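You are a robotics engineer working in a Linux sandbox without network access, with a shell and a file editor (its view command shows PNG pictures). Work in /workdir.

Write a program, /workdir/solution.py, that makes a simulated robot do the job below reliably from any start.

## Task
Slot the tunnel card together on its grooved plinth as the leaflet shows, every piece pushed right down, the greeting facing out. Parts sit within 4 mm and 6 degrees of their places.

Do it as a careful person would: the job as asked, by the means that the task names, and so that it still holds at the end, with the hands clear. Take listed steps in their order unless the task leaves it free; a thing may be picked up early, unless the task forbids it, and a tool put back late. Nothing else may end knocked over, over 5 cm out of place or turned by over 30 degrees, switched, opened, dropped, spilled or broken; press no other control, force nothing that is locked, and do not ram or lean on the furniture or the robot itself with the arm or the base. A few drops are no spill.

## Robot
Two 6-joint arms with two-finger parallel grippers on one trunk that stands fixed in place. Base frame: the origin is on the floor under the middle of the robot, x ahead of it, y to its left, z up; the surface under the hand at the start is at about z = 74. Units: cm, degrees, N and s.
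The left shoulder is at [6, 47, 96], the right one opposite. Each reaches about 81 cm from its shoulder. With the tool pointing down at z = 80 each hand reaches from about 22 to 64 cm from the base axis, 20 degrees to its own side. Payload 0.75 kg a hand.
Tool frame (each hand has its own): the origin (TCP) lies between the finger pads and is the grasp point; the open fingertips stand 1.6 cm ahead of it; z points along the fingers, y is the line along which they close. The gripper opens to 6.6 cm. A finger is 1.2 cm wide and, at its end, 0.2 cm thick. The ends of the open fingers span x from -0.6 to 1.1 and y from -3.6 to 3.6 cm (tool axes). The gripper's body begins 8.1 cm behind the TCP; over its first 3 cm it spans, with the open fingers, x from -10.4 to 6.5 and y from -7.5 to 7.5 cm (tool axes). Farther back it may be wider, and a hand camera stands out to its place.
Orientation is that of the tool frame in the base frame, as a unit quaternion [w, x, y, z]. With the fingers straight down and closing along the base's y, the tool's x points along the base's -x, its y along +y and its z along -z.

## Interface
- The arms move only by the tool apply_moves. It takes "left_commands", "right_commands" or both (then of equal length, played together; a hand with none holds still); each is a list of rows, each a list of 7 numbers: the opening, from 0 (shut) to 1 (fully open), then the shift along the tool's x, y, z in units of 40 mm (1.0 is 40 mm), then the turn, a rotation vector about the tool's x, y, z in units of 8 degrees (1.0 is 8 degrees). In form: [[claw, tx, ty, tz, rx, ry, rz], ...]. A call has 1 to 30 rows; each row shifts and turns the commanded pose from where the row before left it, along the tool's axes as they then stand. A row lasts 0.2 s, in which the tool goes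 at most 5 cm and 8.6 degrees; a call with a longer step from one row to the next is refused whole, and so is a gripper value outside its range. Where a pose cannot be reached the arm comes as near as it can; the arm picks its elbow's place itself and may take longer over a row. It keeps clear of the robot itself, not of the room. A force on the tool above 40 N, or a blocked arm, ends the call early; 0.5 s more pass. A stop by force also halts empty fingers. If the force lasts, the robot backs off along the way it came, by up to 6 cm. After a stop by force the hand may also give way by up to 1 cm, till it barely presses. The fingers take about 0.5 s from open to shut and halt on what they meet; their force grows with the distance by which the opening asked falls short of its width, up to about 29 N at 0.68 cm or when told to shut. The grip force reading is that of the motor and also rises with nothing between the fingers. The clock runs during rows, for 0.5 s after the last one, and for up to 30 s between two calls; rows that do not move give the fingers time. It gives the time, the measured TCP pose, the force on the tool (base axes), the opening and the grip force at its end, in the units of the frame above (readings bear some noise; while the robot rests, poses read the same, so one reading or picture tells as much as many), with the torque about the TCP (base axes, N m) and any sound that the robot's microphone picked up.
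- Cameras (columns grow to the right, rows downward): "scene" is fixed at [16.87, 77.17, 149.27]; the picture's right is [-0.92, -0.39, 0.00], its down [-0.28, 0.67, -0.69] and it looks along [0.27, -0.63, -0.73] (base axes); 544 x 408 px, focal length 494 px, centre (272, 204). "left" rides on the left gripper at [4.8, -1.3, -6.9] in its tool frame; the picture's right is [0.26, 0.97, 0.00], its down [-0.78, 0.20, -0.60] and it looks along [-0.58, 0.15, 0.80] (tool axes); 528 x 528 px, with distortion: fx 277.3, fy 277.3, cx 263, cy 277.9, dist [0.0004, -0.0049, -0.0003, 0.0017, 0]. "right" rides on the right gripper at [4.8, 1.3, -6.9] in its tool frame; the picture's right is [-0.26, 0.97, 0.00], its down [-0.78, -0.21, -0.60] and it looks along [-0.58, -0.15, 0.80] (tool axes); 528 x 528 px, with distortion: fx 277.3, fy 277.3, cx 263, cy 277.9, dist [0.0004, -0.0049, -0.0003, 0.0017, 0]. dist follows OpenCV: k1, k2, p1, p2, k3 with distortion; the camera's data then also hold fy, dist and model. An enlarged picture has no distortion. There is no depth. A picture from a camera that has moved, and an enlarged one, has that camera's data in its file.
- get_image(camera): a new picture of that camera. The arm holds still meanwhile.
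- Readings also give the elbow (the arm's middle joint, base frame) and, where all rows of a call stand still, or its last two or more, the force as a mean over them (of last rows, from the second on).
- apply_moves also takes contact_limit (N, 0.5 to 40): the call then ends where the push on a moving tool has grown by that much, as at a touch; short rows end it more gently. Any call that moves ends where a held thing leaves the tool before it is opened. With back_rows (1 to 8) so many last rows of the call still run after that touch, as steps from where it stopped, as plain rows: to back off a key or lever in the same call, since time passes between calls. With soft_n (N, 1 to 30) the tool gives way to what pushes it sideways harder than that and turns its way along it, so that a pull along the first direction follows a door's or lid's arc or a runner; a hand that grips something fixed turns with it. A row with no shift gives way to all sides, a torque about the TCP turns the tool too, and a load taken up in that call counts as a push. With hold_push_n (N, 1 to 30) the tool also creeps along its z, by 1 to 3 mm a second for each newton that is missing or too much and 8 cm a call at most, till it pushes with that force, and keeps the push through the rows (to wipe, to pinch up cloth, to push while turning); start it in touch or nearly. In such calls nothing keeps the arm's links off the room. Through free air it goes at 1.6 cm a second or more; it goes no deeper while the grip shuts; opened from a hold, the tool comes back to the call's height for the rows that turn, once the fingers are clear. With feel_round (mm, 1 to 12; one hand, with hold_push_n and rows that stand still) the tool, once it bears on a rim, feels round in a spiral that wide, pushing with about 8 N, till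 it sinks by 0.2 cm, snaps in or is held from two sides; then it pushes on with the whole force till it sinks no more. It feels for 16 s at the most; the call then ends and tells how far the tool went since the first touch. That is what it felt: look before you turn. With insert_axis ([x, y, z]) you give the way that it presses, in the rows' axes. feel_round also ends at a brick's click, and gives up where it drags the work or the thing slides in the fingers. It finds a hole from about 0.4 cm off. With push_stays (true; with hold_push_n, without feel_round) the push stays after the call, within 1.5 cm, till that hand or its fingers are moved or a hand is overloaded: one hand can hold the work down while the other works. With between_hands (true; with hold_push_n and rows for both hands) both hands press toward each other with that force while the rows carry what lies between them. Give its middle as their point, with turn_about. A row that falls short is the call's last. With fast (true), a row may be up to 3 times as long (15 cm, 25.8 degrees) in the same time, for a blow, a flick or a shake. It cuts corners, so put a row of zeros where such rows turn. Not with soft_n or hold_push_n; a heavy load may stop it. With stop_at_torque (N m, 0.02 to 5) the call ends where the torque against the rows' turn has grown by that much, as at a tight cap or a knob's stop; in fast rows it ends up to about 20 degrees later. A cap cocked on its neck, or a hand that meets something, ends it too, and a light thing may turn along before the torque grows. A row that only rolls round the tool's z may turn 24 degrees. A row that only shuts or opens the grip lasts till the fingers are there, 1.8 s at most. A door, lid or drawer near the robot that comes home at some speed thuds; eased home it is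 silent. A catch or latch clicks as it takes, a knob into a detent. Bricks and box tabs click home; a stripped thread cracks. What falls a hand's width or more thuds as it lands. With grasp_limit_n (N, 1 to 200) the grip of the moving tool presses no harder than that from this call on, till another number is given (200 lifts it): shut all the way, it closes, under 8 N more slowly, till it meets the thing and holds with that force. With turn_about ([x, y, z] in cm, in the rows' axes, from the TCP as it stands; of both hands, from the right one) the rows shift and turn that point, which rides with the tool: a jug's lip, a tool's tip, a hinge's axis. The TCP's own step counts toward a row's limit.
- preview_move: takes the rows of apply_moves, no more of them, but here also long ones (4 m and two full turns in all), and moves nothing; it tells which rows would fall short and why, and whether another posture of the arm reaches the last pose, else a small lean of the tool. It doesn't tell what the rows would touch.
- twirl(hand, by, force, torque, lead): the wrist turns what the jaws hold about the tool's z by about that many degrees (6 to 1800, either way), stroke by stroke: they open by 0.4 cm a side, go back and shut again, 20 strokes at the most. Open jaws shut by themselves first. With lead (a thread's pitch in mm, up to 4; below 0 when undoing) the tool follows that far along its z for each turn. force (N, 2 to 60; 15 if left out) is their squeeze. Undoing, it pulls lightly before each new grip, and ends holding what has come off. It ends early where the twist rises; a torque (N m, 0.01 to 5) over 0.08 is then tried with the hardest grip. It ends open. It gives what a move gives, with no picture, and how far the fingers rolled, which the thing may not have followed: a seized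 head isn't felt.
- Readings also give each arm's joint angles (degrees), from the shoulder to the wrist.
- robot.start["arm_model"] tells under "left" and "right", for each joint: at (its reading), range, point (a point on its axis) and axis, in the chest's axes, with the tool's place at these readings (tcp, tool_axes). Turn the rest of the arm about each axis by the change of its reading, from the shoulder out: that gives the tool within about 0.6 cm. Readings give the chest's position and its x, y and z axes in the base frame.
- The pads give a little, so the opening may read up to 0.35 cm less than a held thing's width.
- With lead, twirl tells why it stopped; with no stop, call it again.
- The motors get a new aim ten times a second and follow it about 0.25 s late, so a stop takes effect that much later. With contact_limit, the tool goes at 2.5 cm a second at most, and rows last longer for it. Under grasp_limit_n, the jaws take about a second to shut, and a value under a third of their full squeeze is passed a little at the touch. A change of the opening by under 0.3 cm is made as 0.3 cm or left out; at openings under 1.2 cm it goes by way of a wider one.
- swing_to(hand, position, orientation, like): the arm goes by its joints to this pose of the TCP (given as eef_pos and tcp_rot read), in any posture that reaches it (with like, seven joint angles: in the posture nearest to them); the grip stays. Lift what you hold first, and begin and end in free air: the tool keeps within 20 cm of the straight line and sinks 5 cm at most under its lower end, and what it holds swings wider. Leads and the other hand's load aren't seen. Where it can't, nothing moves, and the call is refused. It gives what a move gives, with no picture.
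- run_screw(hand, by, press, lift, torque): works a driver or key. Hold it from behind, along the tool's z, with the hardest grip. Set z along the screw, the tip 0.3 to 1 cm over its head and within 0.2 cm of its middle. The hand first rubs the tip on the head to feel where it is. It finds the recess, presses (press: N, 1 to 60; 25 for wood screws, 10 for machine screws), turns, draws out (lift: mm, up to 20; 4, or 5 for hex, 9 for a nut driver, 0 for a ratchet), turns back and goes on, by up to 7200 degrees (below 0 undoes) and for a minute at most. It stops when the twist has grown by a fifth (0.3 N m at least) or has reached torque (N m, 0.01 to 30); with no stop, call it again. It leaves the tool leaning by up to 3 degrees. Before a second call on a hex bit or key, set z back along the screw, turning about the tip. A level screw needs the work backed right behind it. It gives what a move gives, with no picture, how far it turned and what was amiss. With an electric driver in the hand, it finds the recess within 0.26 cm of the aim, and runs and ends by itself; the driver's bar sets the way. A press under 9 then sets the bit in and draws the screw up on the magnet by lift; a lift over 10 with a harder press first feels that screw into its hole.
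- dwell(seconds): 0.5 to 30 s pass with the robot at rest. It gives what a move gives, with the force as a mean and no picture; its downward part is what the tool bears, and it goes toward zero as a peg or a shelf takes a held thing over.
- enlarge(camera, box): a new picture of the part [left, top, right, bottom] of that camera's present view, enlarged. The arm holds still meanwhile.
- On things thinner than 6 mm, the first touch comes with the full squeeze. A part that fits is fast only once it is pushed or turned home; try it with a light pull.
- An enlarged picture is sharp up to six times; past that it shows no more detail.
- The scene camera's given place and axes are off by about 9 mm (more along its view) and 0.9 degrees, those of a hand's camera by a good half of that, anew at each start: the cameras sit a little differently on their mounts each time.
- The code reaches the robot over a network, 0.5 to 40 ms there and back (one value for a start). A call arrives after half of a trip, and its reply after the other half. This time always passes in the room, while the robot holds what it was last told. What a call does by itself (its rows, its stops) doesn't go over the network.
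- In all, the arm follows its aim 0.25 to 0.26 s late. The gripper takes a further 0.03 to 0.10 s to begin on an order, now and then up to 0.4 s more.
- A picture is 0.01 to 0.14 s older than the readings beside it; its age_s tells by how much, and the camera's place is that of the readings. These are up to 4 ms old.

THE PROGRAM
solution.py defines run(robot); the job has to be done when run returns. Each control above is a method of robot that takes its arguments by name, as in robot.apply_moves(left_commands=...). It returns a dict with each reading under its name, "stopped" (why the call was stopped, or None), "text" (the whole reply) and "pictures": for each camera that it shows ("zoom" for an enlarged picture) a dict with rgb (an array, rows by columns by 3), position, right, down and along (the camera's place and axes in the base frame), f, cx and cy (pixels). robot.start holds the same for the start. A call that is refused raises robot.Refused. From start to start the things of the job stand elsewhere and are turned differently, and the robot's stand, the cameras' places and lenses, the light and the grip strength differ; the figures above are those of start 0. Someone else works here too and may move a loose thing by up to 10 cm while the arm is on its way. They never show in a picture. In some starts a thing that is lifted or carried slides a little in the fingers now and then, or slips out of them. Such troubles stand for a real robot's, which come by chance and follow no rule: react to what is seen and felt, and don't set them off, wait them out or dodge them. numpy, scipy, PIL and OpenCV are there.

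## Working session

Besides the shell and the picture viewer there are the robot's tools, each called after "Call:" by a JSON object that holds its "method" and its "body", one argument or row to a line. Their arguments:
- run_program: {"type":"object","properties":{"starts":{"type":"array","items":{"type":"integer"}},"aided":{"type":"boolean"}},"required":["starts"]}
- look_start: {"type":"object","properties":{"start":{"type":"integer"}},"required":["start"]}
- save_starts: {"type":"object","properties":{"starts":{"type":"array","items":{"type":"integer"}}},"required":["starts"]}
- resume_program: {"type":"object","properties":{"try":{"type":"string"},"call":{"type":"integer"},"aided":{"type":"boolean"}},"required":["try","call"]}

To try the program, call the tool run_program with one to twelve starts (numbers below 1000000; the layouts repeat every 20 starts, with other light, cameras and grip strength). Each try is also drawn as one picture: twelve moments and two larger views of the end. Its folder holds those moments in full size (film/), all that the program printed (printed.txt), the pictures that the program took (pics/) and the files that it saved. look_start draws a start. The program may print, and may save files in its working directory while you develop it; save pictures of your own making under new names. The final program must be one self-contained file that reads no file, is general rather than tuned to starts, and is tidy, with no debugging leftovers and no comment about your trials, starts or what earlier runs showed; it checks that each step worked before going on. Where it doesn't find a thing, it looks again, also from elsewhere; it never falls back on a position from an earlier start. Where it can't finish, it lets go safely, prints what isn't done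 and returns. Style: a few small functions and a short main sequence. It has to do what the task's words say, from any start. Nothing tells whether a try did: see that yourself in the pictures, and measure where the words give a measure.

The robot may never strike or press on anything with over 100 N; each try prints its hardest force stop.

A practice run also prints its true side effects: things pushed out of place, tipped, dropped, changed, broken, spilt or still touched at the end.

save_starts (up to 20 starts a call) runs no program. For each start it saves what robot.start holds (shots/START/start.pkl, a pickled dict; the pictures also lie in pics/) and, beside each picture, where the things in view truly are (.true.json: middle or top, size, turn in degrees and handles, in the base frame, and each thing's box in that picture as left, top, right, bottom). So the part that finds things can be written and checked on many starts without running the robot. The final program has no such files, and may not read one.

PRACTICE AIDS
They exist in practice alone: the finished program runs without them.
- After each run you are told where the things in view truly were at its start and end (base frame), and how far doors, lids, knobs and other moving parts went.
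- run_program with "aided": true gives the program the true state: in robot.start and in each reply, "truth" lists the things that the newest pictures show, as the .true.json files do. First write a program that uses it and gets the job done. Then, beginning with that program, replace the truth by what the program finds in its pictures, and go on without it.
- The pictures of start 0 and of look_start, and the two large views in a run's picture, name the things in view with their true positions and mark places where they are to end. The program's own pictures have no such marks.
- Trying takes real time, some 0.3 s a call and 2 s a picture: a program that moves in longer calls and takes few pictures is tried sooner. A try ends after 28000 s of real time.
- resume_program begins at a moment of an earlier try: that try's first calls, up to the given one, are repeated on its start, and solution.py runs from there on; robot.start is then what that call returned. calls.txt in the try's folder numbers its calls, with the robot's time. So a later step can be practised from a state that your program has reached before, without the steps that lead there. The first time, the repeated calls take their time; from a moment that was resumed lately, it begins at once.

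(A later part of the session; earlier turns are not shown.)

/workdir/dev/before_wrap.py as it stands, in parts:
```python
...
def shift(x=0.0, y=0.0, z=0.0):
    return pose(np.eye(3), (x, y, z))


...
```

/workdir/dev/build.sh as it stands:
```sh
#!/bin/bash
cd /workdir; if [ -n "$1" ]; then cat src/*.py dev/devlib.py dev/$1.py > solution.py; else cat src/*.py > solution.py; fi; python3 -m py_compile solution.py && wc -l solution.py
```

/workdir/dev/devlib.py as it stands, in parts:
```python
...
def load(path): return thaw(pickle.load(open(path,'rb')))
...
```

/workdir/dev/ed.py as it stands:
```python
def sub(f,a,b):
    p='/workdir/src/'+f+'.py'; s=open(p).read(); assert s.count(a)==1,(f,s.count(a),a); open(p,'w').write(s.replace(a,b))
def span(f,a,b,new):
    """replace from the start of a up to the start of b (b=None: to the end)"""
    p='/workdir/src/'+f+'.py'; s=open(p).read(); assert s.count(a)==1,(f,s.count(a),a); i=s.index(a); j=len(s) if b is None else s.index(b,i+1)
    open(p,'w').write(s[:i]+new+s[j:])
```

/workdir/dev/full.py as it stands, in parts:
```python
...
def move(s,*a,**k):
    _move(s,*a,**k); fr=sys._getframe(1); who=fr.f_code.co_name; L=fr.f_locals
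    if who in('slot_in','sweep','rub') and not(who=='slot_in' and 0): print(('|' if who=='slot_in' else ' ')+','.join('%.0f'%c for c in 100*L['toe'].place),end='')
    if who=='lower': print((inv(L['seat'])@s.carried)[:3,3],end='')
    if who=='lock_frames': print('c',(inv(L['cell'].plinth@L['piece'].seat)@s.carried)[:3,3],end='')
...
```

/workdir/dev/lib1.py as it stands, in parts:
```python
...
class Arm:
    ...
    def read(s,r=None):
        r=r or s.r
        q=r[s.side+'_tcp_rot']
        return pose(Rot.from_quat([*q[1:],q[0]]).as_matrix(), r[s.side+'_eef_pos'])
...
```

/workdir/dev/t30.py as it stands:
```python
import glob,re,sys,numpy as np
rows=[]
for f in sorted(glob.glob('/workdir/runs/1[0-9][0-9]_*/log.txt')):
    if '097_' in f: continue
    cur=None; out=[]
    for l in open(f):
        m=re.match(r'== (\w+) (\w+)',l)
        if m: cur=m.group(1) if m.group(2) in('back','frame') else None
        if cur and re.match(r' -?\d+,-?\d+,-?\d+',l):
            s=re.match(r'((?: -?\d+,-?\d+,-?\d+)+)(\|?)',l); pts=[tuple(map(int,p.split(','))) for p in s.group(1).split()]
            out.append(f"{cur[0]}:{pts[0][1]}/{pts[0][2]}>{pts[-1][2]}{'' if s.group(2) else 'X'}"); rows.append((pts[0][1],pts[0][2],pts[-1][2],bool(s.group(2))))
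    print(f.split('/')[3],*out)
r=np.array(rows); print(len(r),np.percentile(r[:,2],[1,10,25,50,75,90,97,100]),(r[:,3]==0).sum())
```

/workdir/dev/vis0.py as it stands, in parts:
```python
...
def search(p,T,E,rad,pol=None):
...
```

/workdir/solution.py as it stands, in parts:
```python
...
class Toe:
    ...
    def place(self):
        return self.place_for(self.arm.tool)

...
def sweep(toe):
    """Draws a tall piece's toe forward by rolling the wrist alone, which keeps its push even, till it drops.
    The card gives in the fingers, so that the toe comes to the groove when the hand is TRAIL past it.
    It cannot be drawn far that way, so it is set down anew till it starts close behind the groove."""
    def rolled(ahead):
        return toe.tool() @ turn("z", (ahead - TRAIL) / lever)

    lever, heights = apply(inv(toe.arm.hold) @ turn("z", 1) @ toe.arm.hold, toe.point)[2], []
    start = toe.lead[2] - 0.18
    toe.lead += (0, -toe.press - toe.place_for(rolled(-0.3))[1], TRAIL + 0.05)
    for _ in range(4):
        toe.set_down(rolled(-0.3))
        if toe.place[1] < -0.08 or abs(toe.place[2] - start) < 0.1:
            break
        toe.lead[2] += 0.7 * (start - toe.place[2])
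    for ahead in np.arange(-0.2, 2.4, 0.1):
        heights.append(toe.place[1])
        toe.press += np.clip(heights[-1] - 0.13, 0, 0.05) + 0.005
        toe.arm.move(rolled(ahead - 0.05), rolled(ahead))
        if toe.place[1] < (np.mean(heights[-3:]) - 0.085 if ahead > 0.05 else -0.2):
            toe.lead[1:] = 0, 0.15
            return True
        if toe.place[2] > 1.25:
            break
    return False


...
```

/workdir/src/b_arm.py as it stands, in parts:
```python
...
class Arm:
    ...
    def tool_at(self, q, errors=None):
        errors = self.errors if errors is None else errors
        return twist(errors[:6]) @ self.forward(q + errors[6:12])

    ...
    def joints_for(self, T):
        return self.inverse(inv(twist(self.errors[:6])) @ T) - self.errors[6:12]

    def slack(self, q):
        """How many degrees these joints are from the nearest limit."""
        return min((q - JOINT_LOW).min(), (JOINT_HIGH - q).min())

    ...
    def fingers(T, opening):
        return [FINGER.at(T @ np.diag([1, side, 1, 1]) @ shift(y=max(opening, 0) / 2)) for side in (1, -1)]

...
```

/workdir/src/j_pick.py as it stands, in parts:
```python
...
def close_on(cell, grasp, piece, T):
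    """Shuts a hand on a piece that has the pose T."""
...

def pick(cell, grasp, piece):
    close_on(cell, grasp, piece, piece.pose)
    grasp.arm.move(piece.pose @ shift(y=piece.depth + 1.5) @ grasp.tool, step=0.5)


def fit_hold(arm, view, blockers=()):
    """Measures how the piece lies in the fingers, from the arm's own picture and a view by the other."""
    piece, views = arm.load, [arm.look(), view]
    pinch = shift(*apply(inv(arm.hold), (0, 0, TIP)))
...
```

```bash
cd /workdir; awk '$1>=200 && $1<=226' runs/101_start70/truth.txt | cut -c1-700; sed -n 205,222p runs/101_start70/calls.txt; ls runs/101_start70 | head -30; sed -n 40,60p runs/101_start70/log.txt | cut -c1-200
```

```text
200 groove [34.7, 16.0, 76.3] -93.0 0; yellow [40.4, 15.7, 81.9] -93.0 0; purple [40.1, -12.4, 80.7] -91.0 4; green  [32.2, 51.4, 80.7] -91.0 4; pink f [49.6, -12.7, 80.7] -91.0 4; white  [41.7, 51.2, 80.7] -91.0 4; slotte [46.2, 36.0, 76.8] -91.0 0; slotte [36.7, 36.3, 76.8] -91.0 0; orange [31.0, -9.4, 78.1] -91.0 0; blue c [31.3, 2.6, 78.1] -91.0 0; greeti [43.3, 2.5, 76.9] -91.0 0; grey p [40.7, 19.4, 75.1] -91.0 0; tunnel [71.6, 13.6, 87.3] -93.0 0
204 groove [34.7, 16.0, 76.3] -93.0 0; yellow [40.4, 15.7, 81.9] -93.0 0; purple [40.1, -12.4, 80.7] -91.0 4; green  [32.2, 51.4, 80.7] -91.0 4; pink f [49.6, -12.7, 80.7] -91.0 4; white  [41.7, 51.2, 80.7] -91.0 4; slotte [46.2, 36.0, 76.8] -91.0 0; slotte [36.7, 36.3, 76.8] -91.0 0; orange [31.0, -9.4, 78.1] -91.0 0; blue c [31.3, 2.6, 78.1] -91.0 0; greeti [43.3, 2.5, 76.9] -91.0 0; grey p [40.7, 19.4, 75.1] -91.0 0
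213 groove [34.5, 16.1, 76.3] -93.0 0; yellow [40.3, 15.8, 81.9] -93.0 0; purple [39.8, -11.8, 81.9] -92.0 8; green  [32.2, 51.5, 80.7] -92.0 4; pink f [49.2, -12.6, 80.7] -92.0 4; white  [41.7, 51.3, 80.7] -92.0 4; slotte [46.1, 36.1, 76.8] -92.0 0; slotte [36.6, 36.4, 76.8] -92.0 0; orange [30.7, -9.2, 78.1] -92.0 0; blue c [31.0, 2.8, 78.1] -92.0 0; greeti [43.0, 2.6, 76.9] -92.0 0; grey p [40.6, 19.5, 75.1] -92.0 0; tunnel [71.6, 13.6, 87.3] -93.0 0
220 groove [32.9, 17.8, 76.3] -95.0 0; yellow [38.6, 17.3, 81.9] -95.0 0; purple [33.1, 33.5, 103.8] -5.0 36; green  [31.8, 53.3, 80.7] -94.0 4; pink f [46.5, -11.3, 80.7] -94.0 4; white  [41.3, 52.7, 80.7] -94.0 4; slotte [45.2, 37.4, 76.8] -94.0 0; slotte [35.7, 38.0, 76.8] -94.0 0; orange [28.1, -7.3, 78.1] -94.0 0; blue c [28.8, 4.6, 78.1] -94.0 2; greeti [40.9, 4.0, 76.9] -94.0 0; grey p [39.0, 21.0, 75.1] -94.0 0; tunnel [71.6, 13.6, 87.3] -93.0 0
221 groove [32.9, 17.8, 76.3] -95.0 0; yellow [38.6, 17.3, 81.9] -95.0 0; purple [33.1, 33.5, 103.8] -5.0 36; green  [31.8, 53.3, 80.7] -94.0 4; pink f [46.5, -11.3, 80.7] -94.0 4; white  [41.3, 52.7, 80.7] -94.0 4; slotte [45.2, 37.4, 76.8] -94.0 0; slotte [35.7, 38.0, 76.8] -94.0 0; orange [28.1, -7.3, 78.1] -94.0 0; blue c [28.8, 4.6, 78.1] -94.0 2; greeti [40.9, 4.0, 76.9] -94.0 0; grey p [39.0, 21.0, 75.1] -94.0 0; tunnel [71.6, 13.6, 87.3] -93.0 0
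223 groove [32.9, 17.8, 76.3] -95.0 0; yellow [38.6, 17.3, 81.9] -95.0 0; purple [28.8, 40.0, 93.6] -43.0 86; green  [31.8, 53.3, 80.7] -94.0 4; pink f [46.5, -11.3, 80.7] -94.0 4; white  [41.3, 52.7, 80.7] -94.0 4; slotte [45.2, 37.4, 76.8] -94.0 0; slotte [35.7, 38.0, 76.8] -94.0 0; orange [28.1, -7.3, 78.1] -94.0 0; blue c [28.8, 4.6, 78.1] -94.0 2; greeti [40.9, 4.0, 76.9] -94.0 0; grey p [39.0, 21.0, 75.1] -94.0 0; tunnel [71.6, 13.6, 87.3] -93.0 0
226 groove [32.9, 17.8, 76.3] -95.0 0; yellow [38.6, 17.3, 81.9] -95.0 0; purple [33.6, 33.5, 103.7] -4.0 37; green  [31.8, 53.3, 80.7] -94.0 4; pink f [46.5, -11.3, 80.7] -94.0 4; white  [41.3, 52.7, 80.7] -94.0 4; slotte [45.2, 37.4, 76.8] -94.0 0; slotte [35.7, 38.0, 76.8] -94.0 0; orange [28.1, -7.3, 78.1] -94.0 0; blue c [28.8, 4.6, 78.1] -94.0 2; greeti [40.9, 4.0, 76.9] -94.0 0; grey p [39.0, 21.0, 75.1] -94.0 0
205 521.3 s apply_moves
206 522.0 s apply_moves
207 523.6 s apply_moves
208 525.5 s apply_moves
209 527.0 s apply_moves
210 528.1 s apply_moves
211 529.9 s apply_moves
212 537.3 s apply_moves
213 537.3 s enlarge
214 540.0 s apply_moves
215 540.7 s swing_to
216 542.4 s apply_moves
217 547.6 s apply_moves
218 552.9 s apply_moves
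219 558.5 s apply_moves
220 558.5 s enlarge
221 558.6 s enlarge
222 588.0 s apply_moves
calls.txt
ck_blue.pkl
ck_green.pkl
ck_greet.pkl
ck_left.pkl
ck_left2.pkl
ck_orang.pkl
ck_pink.pkl
ck_purpl.pkl
ck_purpl2.pkl
ck_right.pkl
ck_right2.pkl
ck_white.pkl
ck_yello.pkl
film
film.png
log.txt
pics
printed.txt
sag.txt
solution.py
truth.txt
v10.pkl
v103.pkl
v106.pkl
v110.pkl
v115.pkl
v118.pkl
v12.pkl
v122.pkl
board [ 39.59  20.59 -94.31] 0.79
CHECKPOINT purpl2 227

== purple frame held l-4.7/-45h 0.47 -1 0 227
P 0.99 0.93 [-0.04 -0.03 -0.04] P 0.98 0.84 [-0.02  0.04  0.04] 0.51 0.94 0.94 d [-0.01 -0.65  0.01  0.11  0.09  3.56] at [ 0.33  6.92  0.21  7.04 -0.86 15.17] 234
P 0.98 0.86 [ 0.   -0.01 -0.01] 0.81 0.81 0.81 d [-0.01 -0.01 -0.02 -0.13 -0.01  0.01] at [-0.14  3.57  0.2   7.17 -1.12 11.82] 238
 25,-0,-12 26,-2,-5 29,1,6 30,-0,9 31,-4,28 31,-3,28 19,-24,51|-2,-35,34|-1,-61,22|-0,-81,20|-11,-79,19|-9,-89,7P 0.93 0.82 [-0.02 -0.11  0.51] 0.65 0.67 0.67 d [ 0.05  0.02 -0.01 -0.66  0.25 -0.13] a
|1,-118,-7CATCH True
P 0.98 0.86 [ 0.    0.01 -0.03] 0.70 0.67 d [ 0.03  0.02 -0.01 -1.38 -0.08 -0.07] INSPECT [ 0.03  0.03 -0.02  0.03  0.01  0.  ] seated 262
CHECKPOINT green 262

== green frame waiting l-4.8/-45h 0.48 -1 0 262
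L 0.96 [-0.09  0.04  0.01  0.19 -0.08 -0.04]
L 0.59 [ 0.1   0.05  0.04  3.6  -0.02 -0.05]
settle [ 0.11 -0.07  0.31] 1 [0.06 0.04 0.08]
settle [ 0.08  0.09 -0.19] 2 [0.01 0.04 0.08]
closed [0.   0.05 0.12] 0.12 271
P 0.99 0.91 [ 0.02  0.02 -0.02] P 0.99 0.9 [ 0.01  0.   -0.01] 0.81 0.81 0.81 d [ 0.07  0.01 -0.    0.03  0.06 -0.04] at [-0.05  7.37  0.11  7.22 -0.8  11.86] 280
P 0.98 0.85 [-0.01 -0.01  0.01] 0.78 0.78 0.78 d [-0.01  0.   -0.   -0.04 -0.05 -0.02] at [-0.13  3.69  0.11  7.07 -0.62 11.99] 284
 30,7,-16 35,7,-9 33,4,1 36,3,4 34,-1,18 37,-2,28 21,-21,37|6,-31,32|2,-57,28|-7,-61,23|-11,-66,18|-14,-74,19P 0.93 0.84 [-0.06 -0.08  0.17] 0.66 0.71 0.68 d [-0.01  0.05 -0.   -0.59  0.1   0.04] at [
|7,-114,-1CATCH True
```

```bash
cd /workdir; cat > /tmp/e.py <<'EOF'
exec(open('/workdir/dev/ed.py').read())
sub('j_pick','''def pick(cell, grasp, piece):
    close_on(cell, grasp, piece, piece.pose)
    grasp.arm.move(piece.pose @ shift(y=piece.depth + 1.5) @ grasp.tool, step=0.5)
''','''def pick(cell, grasp, piece):
    """Takes a piece and draws it well out of its slot, since the arm may sag and the piece slide in the fingers."""
    close_on(cell, grasp, piece, piece.pose)
    grasp.arm.move(piece.pose @ shift(y=piece.depth + 1.5) @ grasp.tool, step=0.5)
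    higher = shift(z=2.0) @ grasp.arm.tool_at(grasp.arm.aim)
    if grasp.arm.slack(grasp.arm.joints_for(higher)) > -2:
        grasp.arm.move(higher, step=0.7)
''')
EOF
python3 /tmp/e.py; grep -n "sweep" dev/full.py; cat dev/devlib.py | head -60
python3 - <<'EOF'
import pickle,glob
s=pickle.load(open(sorted(glob.glob('/workdir/shots/*/start.pkl'))[0],'rb'))
print(s['arm_model']['left']['range'])
EOF
for f in runs/0[89]*/truth.txt runs/101*/truth.txt; do python3 - $f <<'EOF'
import sys,re,numpy as np
last=None;out=[]
for l in open(sys.argv[1]):
    m=re.search(r'grey p \[([^\]]*)\] (\S+)',l)
    if not m: continue
    p=np.array([float(x) for x in m.group(1).split(',')][:2]+[float(m.group(2))*0.5])
    if last is not None and np.abs(p-last).max()>0.55: out.append((l.split()[0],(p-last).round(1).tolist()))
    last=p
if out: print(sys.argv[1],out)
EOF
done
```

```text
52:    if who in('slot_in','sweep','rub') and not(who=='slot_in' and 0): print(('|' if who=='slot_in' else ' ')+','.join('%.0f'%c for c in 100*L['toe'].place),end='')


# ---- dev only
import os, pickle, time, sys
from PIL import Image
np.set_printoptions(precision=2, suppress=True, linewidth=170)
class Proxy:
    def __init__(s, robot, n=0): s._r=robot; s.n=n; s.start=robot.start; s.Refused=robot.Refused; s.truth=robot.start.get('truth')
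    def __getattr__(s, name):
        f=getattr(s._r,name)
        def call(**kw):
            r=f(**kw); s.n+=1
            if r.get('truth'): s.truth=r['truth']
            return r
        return call
def freeze(o):
    if isinstance(o,(list,tuple)): return type(o)(freeze(x) for x in o)
    if isinstance(o,dict): return {k:freeze(v) for k,v in o.items()}
    if isinstance(o,Proxy): return None
    if isinstance(o,Arm): return ('@arm',o.side)
    if type(o).__name__ in ('View','Body','Piece','Fit'): return ('@obj',type(o).__name__,freeze({k:v for k,v in o.__dict__.items() if k not in('kind',)}))
    return o
def thaw(o,cell=None):
    if isinstance(o,tuple) and len(o) and isinstance(o[0],str):
        if o[0]=='@arm': return cell.arms[o[1]=='right']
        if o[0]=='@obj':
            c=globals()[o[1]]; x=c.__new__(c); x.__dict__.update(thaw(o[2],cell))
            if o[1]=='Piece': x.kind=KINDS[PIECES[x.name][0]]
            return x
    if isinstance(o,(list,tuple)): return type(o)(thaw(x,cell) for x in o)
    if isinstance(o,dict): return {k:thaw(v,cell) for k,v in o.items()}
    return o
def checkpoint(cell,name):
    d=dict(n=cell.robot.n,cell=freeze({k:v for k,v in cell.__dict__.items() if k!='arms'}),arms=[freeze(a.__dict__) for a in cell.arms])
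    pickle.dump(d,open(f'ck_{name}.pkl','wb')); print('CHECKPOINT',name,cell.robot.n)
def restore(robot,path):
    d=pickle.load(open(path,'rb')); cell=Cell.__new__(Cell); cell.arms=[Arm.__new__(Arm),Arm.__new__(Arm)]
    for a,x in zip(cell.arms,d['arms']): a.__dict__.update(thaw(x,cell))
    cell.__dict__.update(thaw(d['cell'],cell))
    cell.robot=Proxy(robot,d['n']) if robot else None
    cell.__dict__.setdefault('last_moved',cell.arms[0])
    for a in cell.arms: a.robot=cell.robot
    return cell
def keep(name,view):
    pickle.dump(freeze(view),open(name+'.pkl','wb')); Image.fromarray(view.rgb.astype('uint8')).save(name+'.png')
def load(path): return thaw(pickle.load(open(path,'rb')))
def draw(view,items,name,blockers=(),k=2):
    im=cv2.resize(view.rgb.astype('uint8'),None,fx=k,fy=k,interpolation=cv2.INTER_CUBIC)
    for shape,T in items:
        e=shape.edges(apply(inv(T),view.camera[:3,3])); P=apply(T,e[:,:3]); ok=view.sees(P,blockers)
        for p in (view.pixels(P)[ok]+.5)*k-.5: cv2.circle(im,tuple(int(round(c*16)) for c in p),14,(0,255,0),-1,cv2.LINE_AA,4)
    Image.fromarray(im).save(name)
def true(cell,name,k=0):
    return [t for t in cell.robot.truth if name in t['name']][k]
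[[-175.0, 175.0], [-104.0, 70.0], [0.0, 0.0], [2.0, 178.0], [-175.0, 175.0], [-105.0, 126.0], [-175.0, 175.0]]
runs/101_start70/truth.txt [('220', [-1.6, 1.5, -1.0])]
```

```bash
cd /workdir; cat > /tmp/e.py <<'EOF'
exec(open('/workdir/dev/ed.py').read())
sub('j_pick','''    close_on(cell, grasp, piece, piece.pose)
    grasp.arm.move(piece.pose @ shift(y=piece.depth + 1.5) @ grasp.tool, step=0.5)
    higher = shift(z=2.0) @ grasp.arm.tool_at(grasp.arm.aim)
    if grasp.arm.slack(grasp.arm.joints_for(higher)) > -2:
        grasp.arm.move(higher, step=0.7)
''','''    arm, out = grasp.arm, piece.pose @ shift(y=piece.depth + 1.5) @ grasp.tool
    higher = [T for T in (shift(z=1) @ out, shift(z=2) @ out) if arm.slack(arm.joints_for(T)) > -2]
    close_on(cell, grasp, piece, piece.pose)
    arm.move(out, *higher, step=0.5)
''')
EOF
python3 /tmp/e.py
python3 - <<'EOF'
p='/workdir/dev/full.py'; s=open(p).read()
s=s.replace("""for c in 100*L['toe'].place),end='')""","""for c in 100*L['toe'].place),end='')
    if who=='set_down': open('downs.txt','a').write(f"{s.load.name[:3]} {L['self'].place} {s.robot.n}\\n")
    if who=='sweep': open('downs.txt','a').write(f"{100*s.width:.0f} ")""")
open(p,'w').write(s)
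EOF
dev/build.sh full
```

```text
1825 solution.py
```

Call:
{"method": "run_program", "body": {
  "starts": [157,158,159,160,161,162,163,164],
  "aided": true
}}

```text
start 157: the program ran to its end; ended at 1439 s after 687 calls; force stops 0; side effects: none; picture: runs/102_start157/film.png
truly, at the start (base frame, cm): grooved plinth middle [43.9, 3.4, 76.3], turned 43.0 degrees; yellow back panel middle [52.5, 35.3, 80.7], turned -92.0 degrees; purple frame middle [40.3, -27.9, 80.7], turned -92.0 degrees; green frame middle [33.2, 36.0, 80.7], turned -92.0 degrees; pink frame middle [49.8, -28.2, 80.7], turned -92.0 degrees; white frame middle [42.7, 35.7, 80.7], turned -92.0 degrees; slotted strip middle [46.9, 20.5, 76.8], turned -92.0 degrees; slotted strip middle [37.4, 20.8, 76.8], turned -92.0 degrees; orange card butterfly middle [31.2, -24.7, 78.1], turned -92.0 degrees; blue card butterfly middle [31.7, -12.7, 78.1], turned -92.0 degrees; greeting plaque middle [43.7, -13.0, 76.9], turned -92.0 degrees; grey project board middle [41.3, 3.9, 75.1], turned -92.0 degrees; tunnel card leaflet middle [71.4, 0.7, 87.3], turned -89.0 degrees
truly, at the end (base frame, cm): grooved plinth middle [33.6, 1.8, 76.3], turned -94.0 degrees; yellow back panel middle [39.4, 1.4, 81.9], turned -94.0 degrees; purple frame middle [37.4, 1.6, 81.9], turned -94.0 degrees; green frame middle [35.5, 1.7, 81.9], turned -94.0 degrees; pink frame middle [33.5, 1.9, 81.9], turned -94.0 degrees; white frame middle [31.5, 2.0, 81.9], turned -94.0 degrees; slotted strip middle [35.1, -3.5, 87.3], turned -4.0 degrees; slotted strip middle [35.8, 6.9, 87.3], turned -4.0 degrees; orange card butterfly middle [29.7, 7.4, 79.3], turned -94.0 degrees; blue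 card butterfly middle [29.1, -3.2, 79.3], turned -94.0 degrees; greeting plaque middle [27.5, 2.2, 78.1], turned -94.0 degrees

yel 0.01 pur 0.07 gre 0.11 pin 0.13 whi 0.11 lef 0.11 rig 0.08 ora 0.08 t3 blu 0.06 gre 0.09

start 158: the program ran to its end; ended at 1448 s after 700 calls; force stops 0; side effects: none; picture: runs/102_start158/film.png
truly, at the start (base frame, cm): grooved plinth middle [40.7, 8.7, 76.3], turned 77.0 degrees; yellow back panel middle [55.7, 41.4, 80.7], turned -89.0 degrees; purple frame middle [46.8, -22.3, 80.7], turned -89.0 degrees; green frame middle [36.4, 41.2, 80.7], turned -89.0 degrees; pink frame middle [56.3, -22.1, 80.7], turned -89.0 degrees; white frame middle [45.9, 41.3, 80.7], turned -89.0 degrees; slotted strip middle [50.9, 26.4, 76.8], turned -89.0 degrees; slotted strip middle [41.4, 26.2, 76.8], turned -89.0 degrees; orange card butterfly middle [37.6, -19.6, 78.1], turned -89.0 degrees; blue card butterfly middle [37.4, -7.6, 78.1], turned -89.0 degrees; greeting plaque middle [49.4, -7.2, 76.9], turned -89.0 degrees; grey project board middle [46.1, 9.5, 75.1], turned -89.0 degrees
truly, at the end (base frame, cm): grooved plinth middle [39.4, 6.6, 76.3], turned -85.0 degrees; yellow back panel middle [45.2, 7.1, 81.9], turned -85.0 degrees; purple frame middle [43.2, 6.9, 81.9], turned -85.0 degrees; green frame middle [41.2, 6.8, 81.9], turned -85.0 degrees; pink frame middle [39.2, 6.6, 81.9], turned -85.0 degrees; white frame middle [37.2, 6.5, 81.9], turned -85.0 degrees; slotted strip middle [41.6, 1.6, 87.3], turned -175.0 degrees; slotted strip middle [40.8, 11.9, 87.3], turned -175.0 degrees; orange card butterfly middle [34.8, 11.5, 79.3], turned -86.0 degrees; blue card butterfly middle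 [35.6, 1.0, 79.3], turned -85.0 degrees; greeting plaque middle [33.2, 6.1, 78.1], turned -85.0 degrees

yel 0.02 pur 0.03 gre 0.04 pin 0.02 whi 0.09 lef 0.06 rig 0.05 ora 0.05 blu 0.09 gre 0.05

start 159: the program ran to its end; ended at 1358 s after 654 calls; force stops 0; side effects: none; picture: runs/102_start159/film.png
truly, at the start (base frame, cm): grooved plinth middle [38.7, 13.5, 76.3], turned 30.0 degrees; yellow back panel middle [52.3, 45.4, 80.7], turned -91.0 degrees; purple frame middle [41.8, -18.0, 80.7], turned -91.0 degrees; green frame middle [33.0, 45.7, 80.7], turned -91.0 degrees; pink frame middle [51.2, -18.1, 80.7], turned -91.0 degrees; white frame middle [42.5, 45.6, 80.7], turned -91.0 degrees; slotted strip middle [47.1, 30.5, 76.8], turned -91.0 degrees; slotted strip middle [37.6, 30.6, 76.8], turned -91.0 degrees; orange card butterfly middle [32.6, -15.1, 78.1], turned -91.0 degrees; blue card butterfly middle [32.7, -3.1, 78.1], turned -91.0 degrees; greeting plaque middle [44.7, -3.1, 76.9], turned -91.0 degrees; grey project board middle [41.9, 13.8, 75.1], turned -91.0 degrees; tunnel card leaflet middle [71.3, 13.1, 87.3], turned -81.0 degrees
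truly, at the end (base frame, cm): grooved plinth middle [35.4, 9.5, 76.3], turned -92.0 degrees; yellow back panel middle [41.2, 9.3, 81.9], turned -92.0 degrees; purple frame middle [39.2, 9.4, 81.9], turned -92.0 degrees; green frame middle [37.2, 9.5, 81.9], turned -92.0 degrees; pink frame middle [35.2, 9.5, 81.9], turned -92.0 degrees; white frame middle [33.2, 9.6, 81.9], turned -92.0 degrees; slotted strip middle [37.4, 14.6, 87.3], turned -2.0 degrees; slotted strip middle [37.1, 4.3, 87.3], turned 178.0 degrees; orange card butterfly middle [31.4, 14.9, 79.3], turned -92.0 degrees; blue card butterfly middle [31.0, 4.4, 79.3], turned -92.0 degrees; greeting plaque middle [29.2, 9.7, 78.1], turned -92.0 degrees; grey project board middle [41.9, 13.8, 75.1], turned -91.0 degrees

yel 0.00 pur 0.03 gre 0.06 pin 0.01 whi 0.02 lef 0.03 rig 0.08 ora 0.05 blu 0.05 gre 0.02

start 160: the program ran to its end; ended at 1484 s after 702 calls; force stops 0; side effects: none; picture: runs/102_start160/film.png
truly, at the start (base frame, cm): grooved plinth middle [43.7, 11.2, 76.3], turned 87.0 degrees; yellow back panel middle [50.7, 45.0, 80.7], turned -90.0 degrees; purple frame middle [41.3, -18.6, 80.7], turned -90.0 degrees; green frame middle [31.4, 44.9, 80.7], turned -90.0 degrees; pink frame middle [50.8, -18.6, 80.7], turned -90.0 degrees; white frame middle [40.9, 45.0, 80.7], turned -90.0 degrees; slotted strip middle [45.8, 30.0, 76.8], turned -90.0 degrees; slotted strip middle [36.3, 30.0, 76.8], turned -90.0 degrees; orange card butterfly middle [32.0, -15.9, 78.1], turned -90.0 degrees; blue card butterfly middle [32.0, -3.9, 78.1], turned -90.0 degrees; greeting plaque middle [44.0, -3.6, 76.9], turned -90.0 degrees; grey project board middle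 [40.9, 13.2, 75.1], turned -90.0 degrees; tunnel card leaflet middle [70.1, 5.7, 87.3], turned -94.0 degrees
truly, at the end (base frame, cm): grooved plinth middle [33.9, 10.8, 76.3], turned -94.0 degrees; yellow back panel middle [39.7, 10.3, 81.9], turned -95.0 degrees; purple frame middle [37.7, 10.5, 81.9], turned -95.0 degrees; green frame middle [35.7, 10.6, 81.9], turned -94.0 degrees; pink frame middle [33.7, 10.8, 81.9], turned -94.0 degrees; white frame middle [31.7, 10.9, 81.9], turned -94.0 degrees; slotted strip middle [35.3, 5.5, 87.3], turned -5.0 degrees; slotted strip middle [36.1, 15.8, 87.3], turned -4.0 degrees; orange card butterfly middle [30.2, 16.4, 79.3], turned -94.0 degrees; blue card butterfly middle [29.4, 5.9, 79.3], turned -94.0 degrees; greeting plaque middle [27.8, 11.3, 78.1], turned -95.0 degrees; grey project board middle [40.7, 13.1, 75.1], turned -90.0 degrees

yel 0.10 pur 0.04 gre 0.07 pin 0.01 whi 0.05 lef 0.05 rig 0.06 ora 0.12 blu 0.11 gre 0.11

start 161: the program ran to its end; ended at 1472 s after 665 calls; force stops 0; side effects: none; picture: runs/102_start161/film.png
truly, at the start (base frame, cm): grooved plinth middle [37.3, 6.7, 76.3], turned 90.0 degrees; yellow back panel middle [50.9, 40.5, 80.7], turned -91.0 degrees; purple frame middle [39.6, -22.8, 80.7], turned -91.0 degrees; green frame middle [31.6, 41.0, 80.7], turned -91.0 degrees; pink frame middle [49.1, -23.1, 80.7], turned -91.0 degrees; white frame middle [41.1, 40.8, 80.7], turned -91.0 degrees; slotted strip middle [45.5, 25.6, 76.8], turned -91.0 degrees; slotted strip middle [36.0, 25.9, 76.8], turned -91.0 degrees; orange card butterfly middle [30.4, -19.8, 78.1], turned -91.0 degrees; blue card butterfly middle [30.7, -7.8,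 78.1], turned -91.0 degrees; greeting plaque middle [42.7, -7.9, 76.9], turned -91.0 degrees; grey project board middle [40.1, 9.0, 75.1], turned -91.0 degrees
truly, at the end (base frame, cm): grooved plinth middle [32.6, 5.1, 76.3], turned -93.0 degrees; yellow back panel middle [38.4, 4.8, 81.9], turned -93.0 degrees; purple frame middle [36.4, 4.9, 81.9], turned -93.0 degrees; green frame middle [34.4, 5.0, 81.9], turned -93.0 degrees; pink frame middle [32.4, 5.1, 81.9], turned -93.0 degrees; white frame middle [30.4, 5.2, 81.9], turned -93.0 degrees; slotted strip middle [34.2, -0.1, 87.3], turned -2.0 degrees; slotted strip middle [34.7, 10.2, 87.3], turned -3.0 degrees; orange card butterfly middle [28.7, 10.6, 79.3], turned -93.0 degrees; blue card butterfly middle [28.2, 0.0, 79.3], turned -93.0 degrees; greeting plaque middle [26.4, 5.3, 78.1], turned -93.0 degrees

yel 0.01 pur 0.01 gre 0.01 pin 0.01 whi 0.02 lef 0.07 rig 0.08 ora 0.02 blu 0.08 gre 0.12

start 162: the program ran to its end; ended at 1353 s after 656 calls; force stops 0; side effects: none; picture: runs/102_start162/film.png
truly, at the start (base frame, cm): grooved plinth middle [41.8, 6.6, 76.3], turned -83.0 degrees; yellow back panel middle [46.5, 40.1, 80.7], turned -90.0 degrees; purple frame middle [37.3, -23.6, 80.7], turned -90.0 degrees; green frame middle [27.2, 39.9, 80.7], turned -90.0 degrees; pink frame middle [46.8, -23.5, 80.7], turned -90.0 degrees; white frame middle [36.7, 40.0, 80.7], turned -90.0 degrees; slotted strip middle [41.6, 25.0, 76.8], turned -90.0 degrees; slotted strip middle [32.1, 24.9, 76.8], turned -90.0 degrees; orange card butterfly middle [28.0, -20.9, 78.1], turned -90.0 degrees; blue card butterfly middle [27.9, -8.9, 78.1], turned -90.0 degrees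; greeting plaque middle [39.9, -8.6, 76.9], turned -90.0 degrees; grey project board middle [36.8, 8.2, 75.1], turned -90.0 degrees; tunnel card leaflet middle [64.9, -1.5, 87.3], turned -84.0 degrees
truly, at the end (base frame, cm): grooved plinth middle [34.6, 4.5, 76.3], turned -86.0 degrees; yellow back panel middle [40.4, 4.8, 81.9], turned -86.0 degrees; purple frame middle [38.4, 4.7, 81.9], turned -86.0 degrees; green frame middle [36.4, 4.5, 81.9], turned -86.0 degrees; pink frame middle [34.4, 4.4, 81.9], turned -86.0 degrees; white frame middle [32.4, 4.3, 81.9], turned -86.0 degrees; slotted strip middle [36.7, -0.6, 87.3], turned 4.0 degrees; slotted strip middle [36.0, 9.7, 87.3], turned 4.0 degrees; orange card butterfly middle [30.1, 9.5, 79.3], turned -86.0 degrees; blue card butterfly middle [30.8, -1.0, 79.3], turned -86.0 degrees; greeting plaque middle [28.4, 4.0, 78.1], turned -86.0 degrees
the views of the plinth disagree.
yel 0.11 pur 0.07 gre 0.13 pin 0.09 whi 0.05 lef 0.06 rig 0.11 ora 0.06 blu 0.08 gre 0.07

start 163: the program ran to its end; ended at 1225 s after 598 calls; force stops 0; side effects: none; picture: runs/102_start163/film.png
truly, at the start (base frame, cm): grooved plinth middle [33.7, 16.6, 76.3], turned -5.0 degrees; yellow back panel middle [48.0, 50.3, 80.7], turned -90.0 degrees; purple frame middle [38.2, -13.3, 80.7], turned -90.0 degrees; green frame middle [28.7, 50.3, 80.7], turned -90.0 degrees; pink frame middle [47.7, -13.3, 80.7], turned -90.0 degrees; white frame middle [38.2, 50.3, 80.7], turned -90.0 degrees; slotted strip middle [43.0, 35.3, 76.8], turned -90.0 degrees; slotted strip middle [33.5, 35.3, 76.8], turned -90.0 degrees; orange card butterfly middle [29.0, -10.5, 78.1], turned -90.0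 degrees; blue card butterfly middle [29.0, 1.5, 78.1], turned -90.0 degrees; greeting plaque middle [41.0, 1.7, 76.9], turned -90.0 degrees; grey project board middle [38.0, 18.5, 75.1], turned -90.0 degrees; tunnel card leaflet middle [64.0, 17.3, 87.3], turned -91.0 degrees
truly, at the end (base frame, cm): grooved plinth middle [34.9, 14.8, 76.3], turned -87.0 degrees; yellow back panel middle [40.7, 15.0, 81.9], turned -88.0 degrees; purple frame middle [38.7, 14.9, 81.9], turned -88.0 degrees; green frame middle [36.7, 14.9, 81.9], turned -88.0 degrees; pink frame middle [34.7, 14.8, 81.9], turned -88.0 degrees; white frame middle [32.7, 14.7, 81.9], turned -87.0 degrees; slotted strip middle [37.0, 9.7, 87.3], turned -178.0 degrees; slotted strip middle [36.5, 20.0, 87.3], turned 2.0 degrees; orange card butterfly middle [30.5, 20.0, 79.3], turned -87.0 degrees; blue card butterfly middle [31.0, 9.4, 79.3], turned -87.0 degrees; greeting plaque middle [28.8, 14.5, 78.1], turned -87.0 degrees; grey project board middle [38.0, 18.5, 75.1], turned -90.0 degrees

yel 0.10 pur 0.10 gre 0.01 pin 0.01 whi 0.02 lef 0.08 rig 0.07 ora 0.15 blu 0.11 gre 0.09

start 164: the program ran to its end; ended at 1234 s after 644 calls; force stops 0; side effects: none; picture: runs/102_start164/film.png
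truly, at the start (base frame, cm): grooved plinth middle [46.8, 4.4, 76.3], turned -91.0 degrees; yellow back panel middle [56.4, 36.0, 80.7], turned -91.0 degrees; purple frame middle [45.4, -27.4, 80.7], turned -91.0 degrees; green frame middle [37.1, 36.4, 80.7], turned -91.0 degrees; pink frame middle [54.9, -27.6, 80.7], turned -91.0 degrees; white frame middle [46.6, 36.2, 80.7], turned -91.0 degrees; slotted strip middle [51.1, 21.1, 76.8], turned -91.0 degrees; slotted strip middle [41.6, 21.3, 76.8], turned -91.0 degrees; orange card butterfly middle [36.2, -24.4, 78.1], turned -91.0 degrees; blue card butterfly middle [36.5, -12.4, 78.1], turned -91.0 degrees; greeting plaque middle [48.5, -12.5, 76.9], turned -91.0 degrees; grey project board middle [45.8, 4.4, 75.1], turned -91.0 degrees; tunnel card leaflet middle [75.9, -1.7, 87.3], turned -91.0 degrees
truly, at the end (base frame, cm): grooved plinth middle [38.5, 1.8, 76.3], turned -90.0 degrees; yellow back panel middle [44.3, 1.9, 81.9], turned -90.0 degrees; purple frame middle [42.3, 1.9, 81.9], turned -90.0 degrees; green frame middle [40.3, 1.9, 81.9], turned -90.0 degrees; pink frame middle [38.3, 1.9, 81.9], turned -90.0 degrees; white frame middle [36.3, 1.8, 81.9], turned -90.0 degrees; slotted strip middle [40.3, 7.1, 87.3], turned 0.0 degrees; slotted strip middle [40.4, -3.3, 87.3], turned 0.0 degrees; orange card butterfly middle [34.3, 7.1, 79.3], turned -89.0 degrees; blue card butterfly middle [34.4, -3.6, 79.3], turned -89.0 degrees; greeting plaque middle [32.3, 1.8, 78.1], turned -90.0 degrees

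yel 0.10 pur 0.10 gre 0.10 pin 0.10 whi 0.00 lef 0.16 rig 0.11 ora 0.00 blu 0.14 gre 0.00
```

```bash
cd /workdir; python3 dev/t30.py | tail -9; grep -c "CATCH False" runs/102*/log.txt; for d in runs/102*; do awk '/^(yel|pur|gre|pin|whi)/||/^[0-9]/{n++} END{printf "%d ", n}' $d/downs.txt; done; echo; cat runs/102_start157/downs.txt | cut -c1-150; grep -h -B1 "CATCH False" runs/102*/log.txt | sed 's/P [01]\..*//' | cut -c1-240
```

```text
102_start157 y:1/-17>13 p:-6/-16>43 g:-8/-3>22 p:-12/-9>16 w:4/-15>34
102_start158 y:5/-14>25 p:8/-30>54 g:-3/-3>44 p:5/-13>40 w:1/-9>28
102_start159 y:7/-13>30 p:-22/4>4 g:2/-18>38 p:3/3>25 p:4/2>63 w:6/-20>21
102_start160 y:8/-16>37 p:6/-2>33 g:3/-13>41 p:13/-7>29 w:3/-8>47
102_start161 y:3/-18>34 p:5/-18>7 g:6/-28>44 p:0/-16>15 w:1/-3>24
102_start162 y:-11/4>26 p:8/-20>73 g:-6/2>41 p:10/-27>57 w:-13/-6>19
102_start163 y:4/-23>13 p:14/-15>56 g:-2/-10>132X g:-20/-7>-1 p:23/-2>51 w:0/-11>23
102_start164 y:-13/-8>11 p:10/-19>60 g:-14/-7>136 p:-3/-15>60 w:-1/-10>16
66 [  0.95  12.    22.    34.    50.    78.   132.2  142.  ] 4
runs/102_start157/log.txt:0
runs/102_start158/log.txt:1
runs/102_start159/log.txt:1
runs/102_start160/log.txt:0
runs/102_start161/log.txt:0
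runs/102_start162/log.txt:1
runs/102_start163/log.txt:1
runs/102_start164/log.txt:0
9 10 10 11 9 8 8 11 
yel [ 0.13  0.01 -0.2 ] 188
14 14 14 14 pur [-0.09 -0.05 -0.19] 233
12 12 12 12 12 13 13 12 gre [ 0.23 -0.01 -0.  ] 284
gre [ 0.16  0.02 -0.34] 287
gre [ 0.26 -0.05 -0.17] 289
12 12 13 pin [-0.16 -0.1  -0.21] 336
12 12 12 13 13 12 whi [ 0.22  0.07 -0.23] 383
13 14 14 14 14 ora [ 0.26  0.   -0.34] 526
blu [-0.15 -0.02 -0.44] 568
gre [ 0.16  0.09 -0.38] 619
 -45,-2,-24 -24,1,-24 -14,-1,-15 -17,-2,2 -25,0,7 -4,-25,21|-6,-29,20|4,-2,2|3,-3,5|6,-4,2|5,-5,-1
CATCH False
--
 -22,3,3 -26,-1,16 -25,-3,28 -21,-10,25|-13,-10,10|3,-10,17|-3,-20,9|2,-24,13|10,-25,14
CATCH False
--
 -40,1,-16 -35,2,-4 -29,2,-7 -14,3,0 -22,-1,6 -3,-43,23|16,-70,24|13,-55,26|5,-68,25|0,-45,11|-1,-24,3
CATCH False
--

 25,-2,-10 25,-13,2 25,-14,9 24,-16,17 24,-19,21 19,-23,30 19,-25,37 15,-27,52 14,-30,57 15,-31,61 7,-38,90 12,-34,87 10,-39,103 12,-40,111 12,-41,124 11,-43,132CATCH False
```

```bash
cd /workdir; grep -h -E "^ -?[0-9]+,-14,-7" runs/102_start164/log.txt | sed 's/P [01]\..*//' | cut -c1-300; cat > /tmp/e.py <<'EOF'
exec(open('/workdir/dev/ed.py').read())
sub('k_insert','''        if toe.place[1] < (np.mean(heights[-3:]) - 0.085 if ahead > 0.05 else -0.2):
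''','''        if toe.place[1] < -0.21 or (ahead > 0.05 and toe.place[1] < np.mean(heights[-3:]) - 0.085):
''')
EOF
python3 /tmp/e.py; dev/build.sh; cp solution.py dev/final_1815.py; md5sum solution.py; awk 'length>120' solution.py | wc -l; python3 -m pyflakes solution.py 2>&1 | head; diff dev/final_1630.py solution.py
```

```text
 16,-14,-7 15,-17,0 16,-19,7 15,-20,13 17,-25,31 13,-28,43 11,-31,54 12,-36,64 12,-36,65 10,-38,75 10,-41,92 16,-38,93 15,-41,107 9,-53,136|15,-46,39|12,-60,15|5,-66,10|0,-67,8|-5,-72,3
1688 solution.py
0c928866b33b163611e145ec40dc65a6  solution.py
0
python3.13: No module named pyflakes
1337a1338,1340
>     """Takes a piece and draws it well out of its slot, since the arm may sag and the piece slide in the fingers."""
>     arm, out = grasp.arm, piece.pose @ shift(y=piece.depth + 1.5) @ grasp.tool
>     higher = [T for T in (shift(z=1) @ out, shift(z=2) @ out) if arm.slack(arm.joints_for(T)) > -2]
1339c1342
<     grasp.arm.move(piece.pose @ shift(y=piece.depth + 1.5) @ grasp.tool, step=0.5)
---
>     arm.move(out, *higher, step=0.5)
1443c1446
<     def __init__(self, cell, put, press):
---
>     def __init__(self, cell, put, press, onward):
1447c1450
<         self.lead = np.array([self.inward, 0, 0])
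---
>         self.lead = np.array([self.inward, 0, onward])
1468c1471,1472
<     The card gives in the fingers, so that the toe comes to the groove when the hand is TRAIL past it."""
---
>     The card gives in the fingers, so that the toe comes to the groove when the hand is TRAIL past it.
>     It cannot be drawn far that way, so it is set down anew till it starts close behind the groove."""
1473,1474c1477,1483
<     toe.lead[1:] = -toe.press - toe.place_for(rolled(-0.3))[1], TRAIL
<     toe.set_down(rolled(-0.3))
---
>     start = toe.lead[2] - 0.18
>     toe.lead += (0, -toe.press - toe.place_for(rolled(-0.3))[1], TRAIL + 0.05)
>     for _ in range(4):
>         toe.set_down(rolled(-0.3))
>         if toe.place[1] < -0.08 or abs(toe.place[2] - start) < 0.1:
>             break
>         toe.lead[2] += 0.7 * (start - toe.place[2])
1479c1488
<         if toe.place[1] < (np.mean(heights[-3:]) - 0.085 if ahead > 0.05 else -0.2):
---
>         if toe.place[1] < -0.21 or (ahead > 0.05 and toe.place[1] < np.mean(heights[-3:]) - 0.085):
1489c1498
<     toe.lead[2], drop = -0.3, -0.2
---
>     toe.lead[2], drop = toe.lead[2] - 0.3, -0.2
1503c1512
< def slot_in(cell, put, press):
---
> def slot_in(cell, put, press, onward):
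1506c1515
<     arm, piece, toe = put.arm, put.arm.load, Toe(cell, put, press)
---
>     arm, piece, toe = put.arm, put.arm.load, Toe(cell, put, press, onward)
1520,1521c1529,1530
<     for press in (0.19, 0.28, 0.14, 0.38):
<         if slot_in(cell, put, press):
---
>     for press, onward in ((0.19, 0), (0.28, 0.08), (0.16, -0.12), (0.36, 0.16)):
>         if slot_in(cell, put, press, onward):
```

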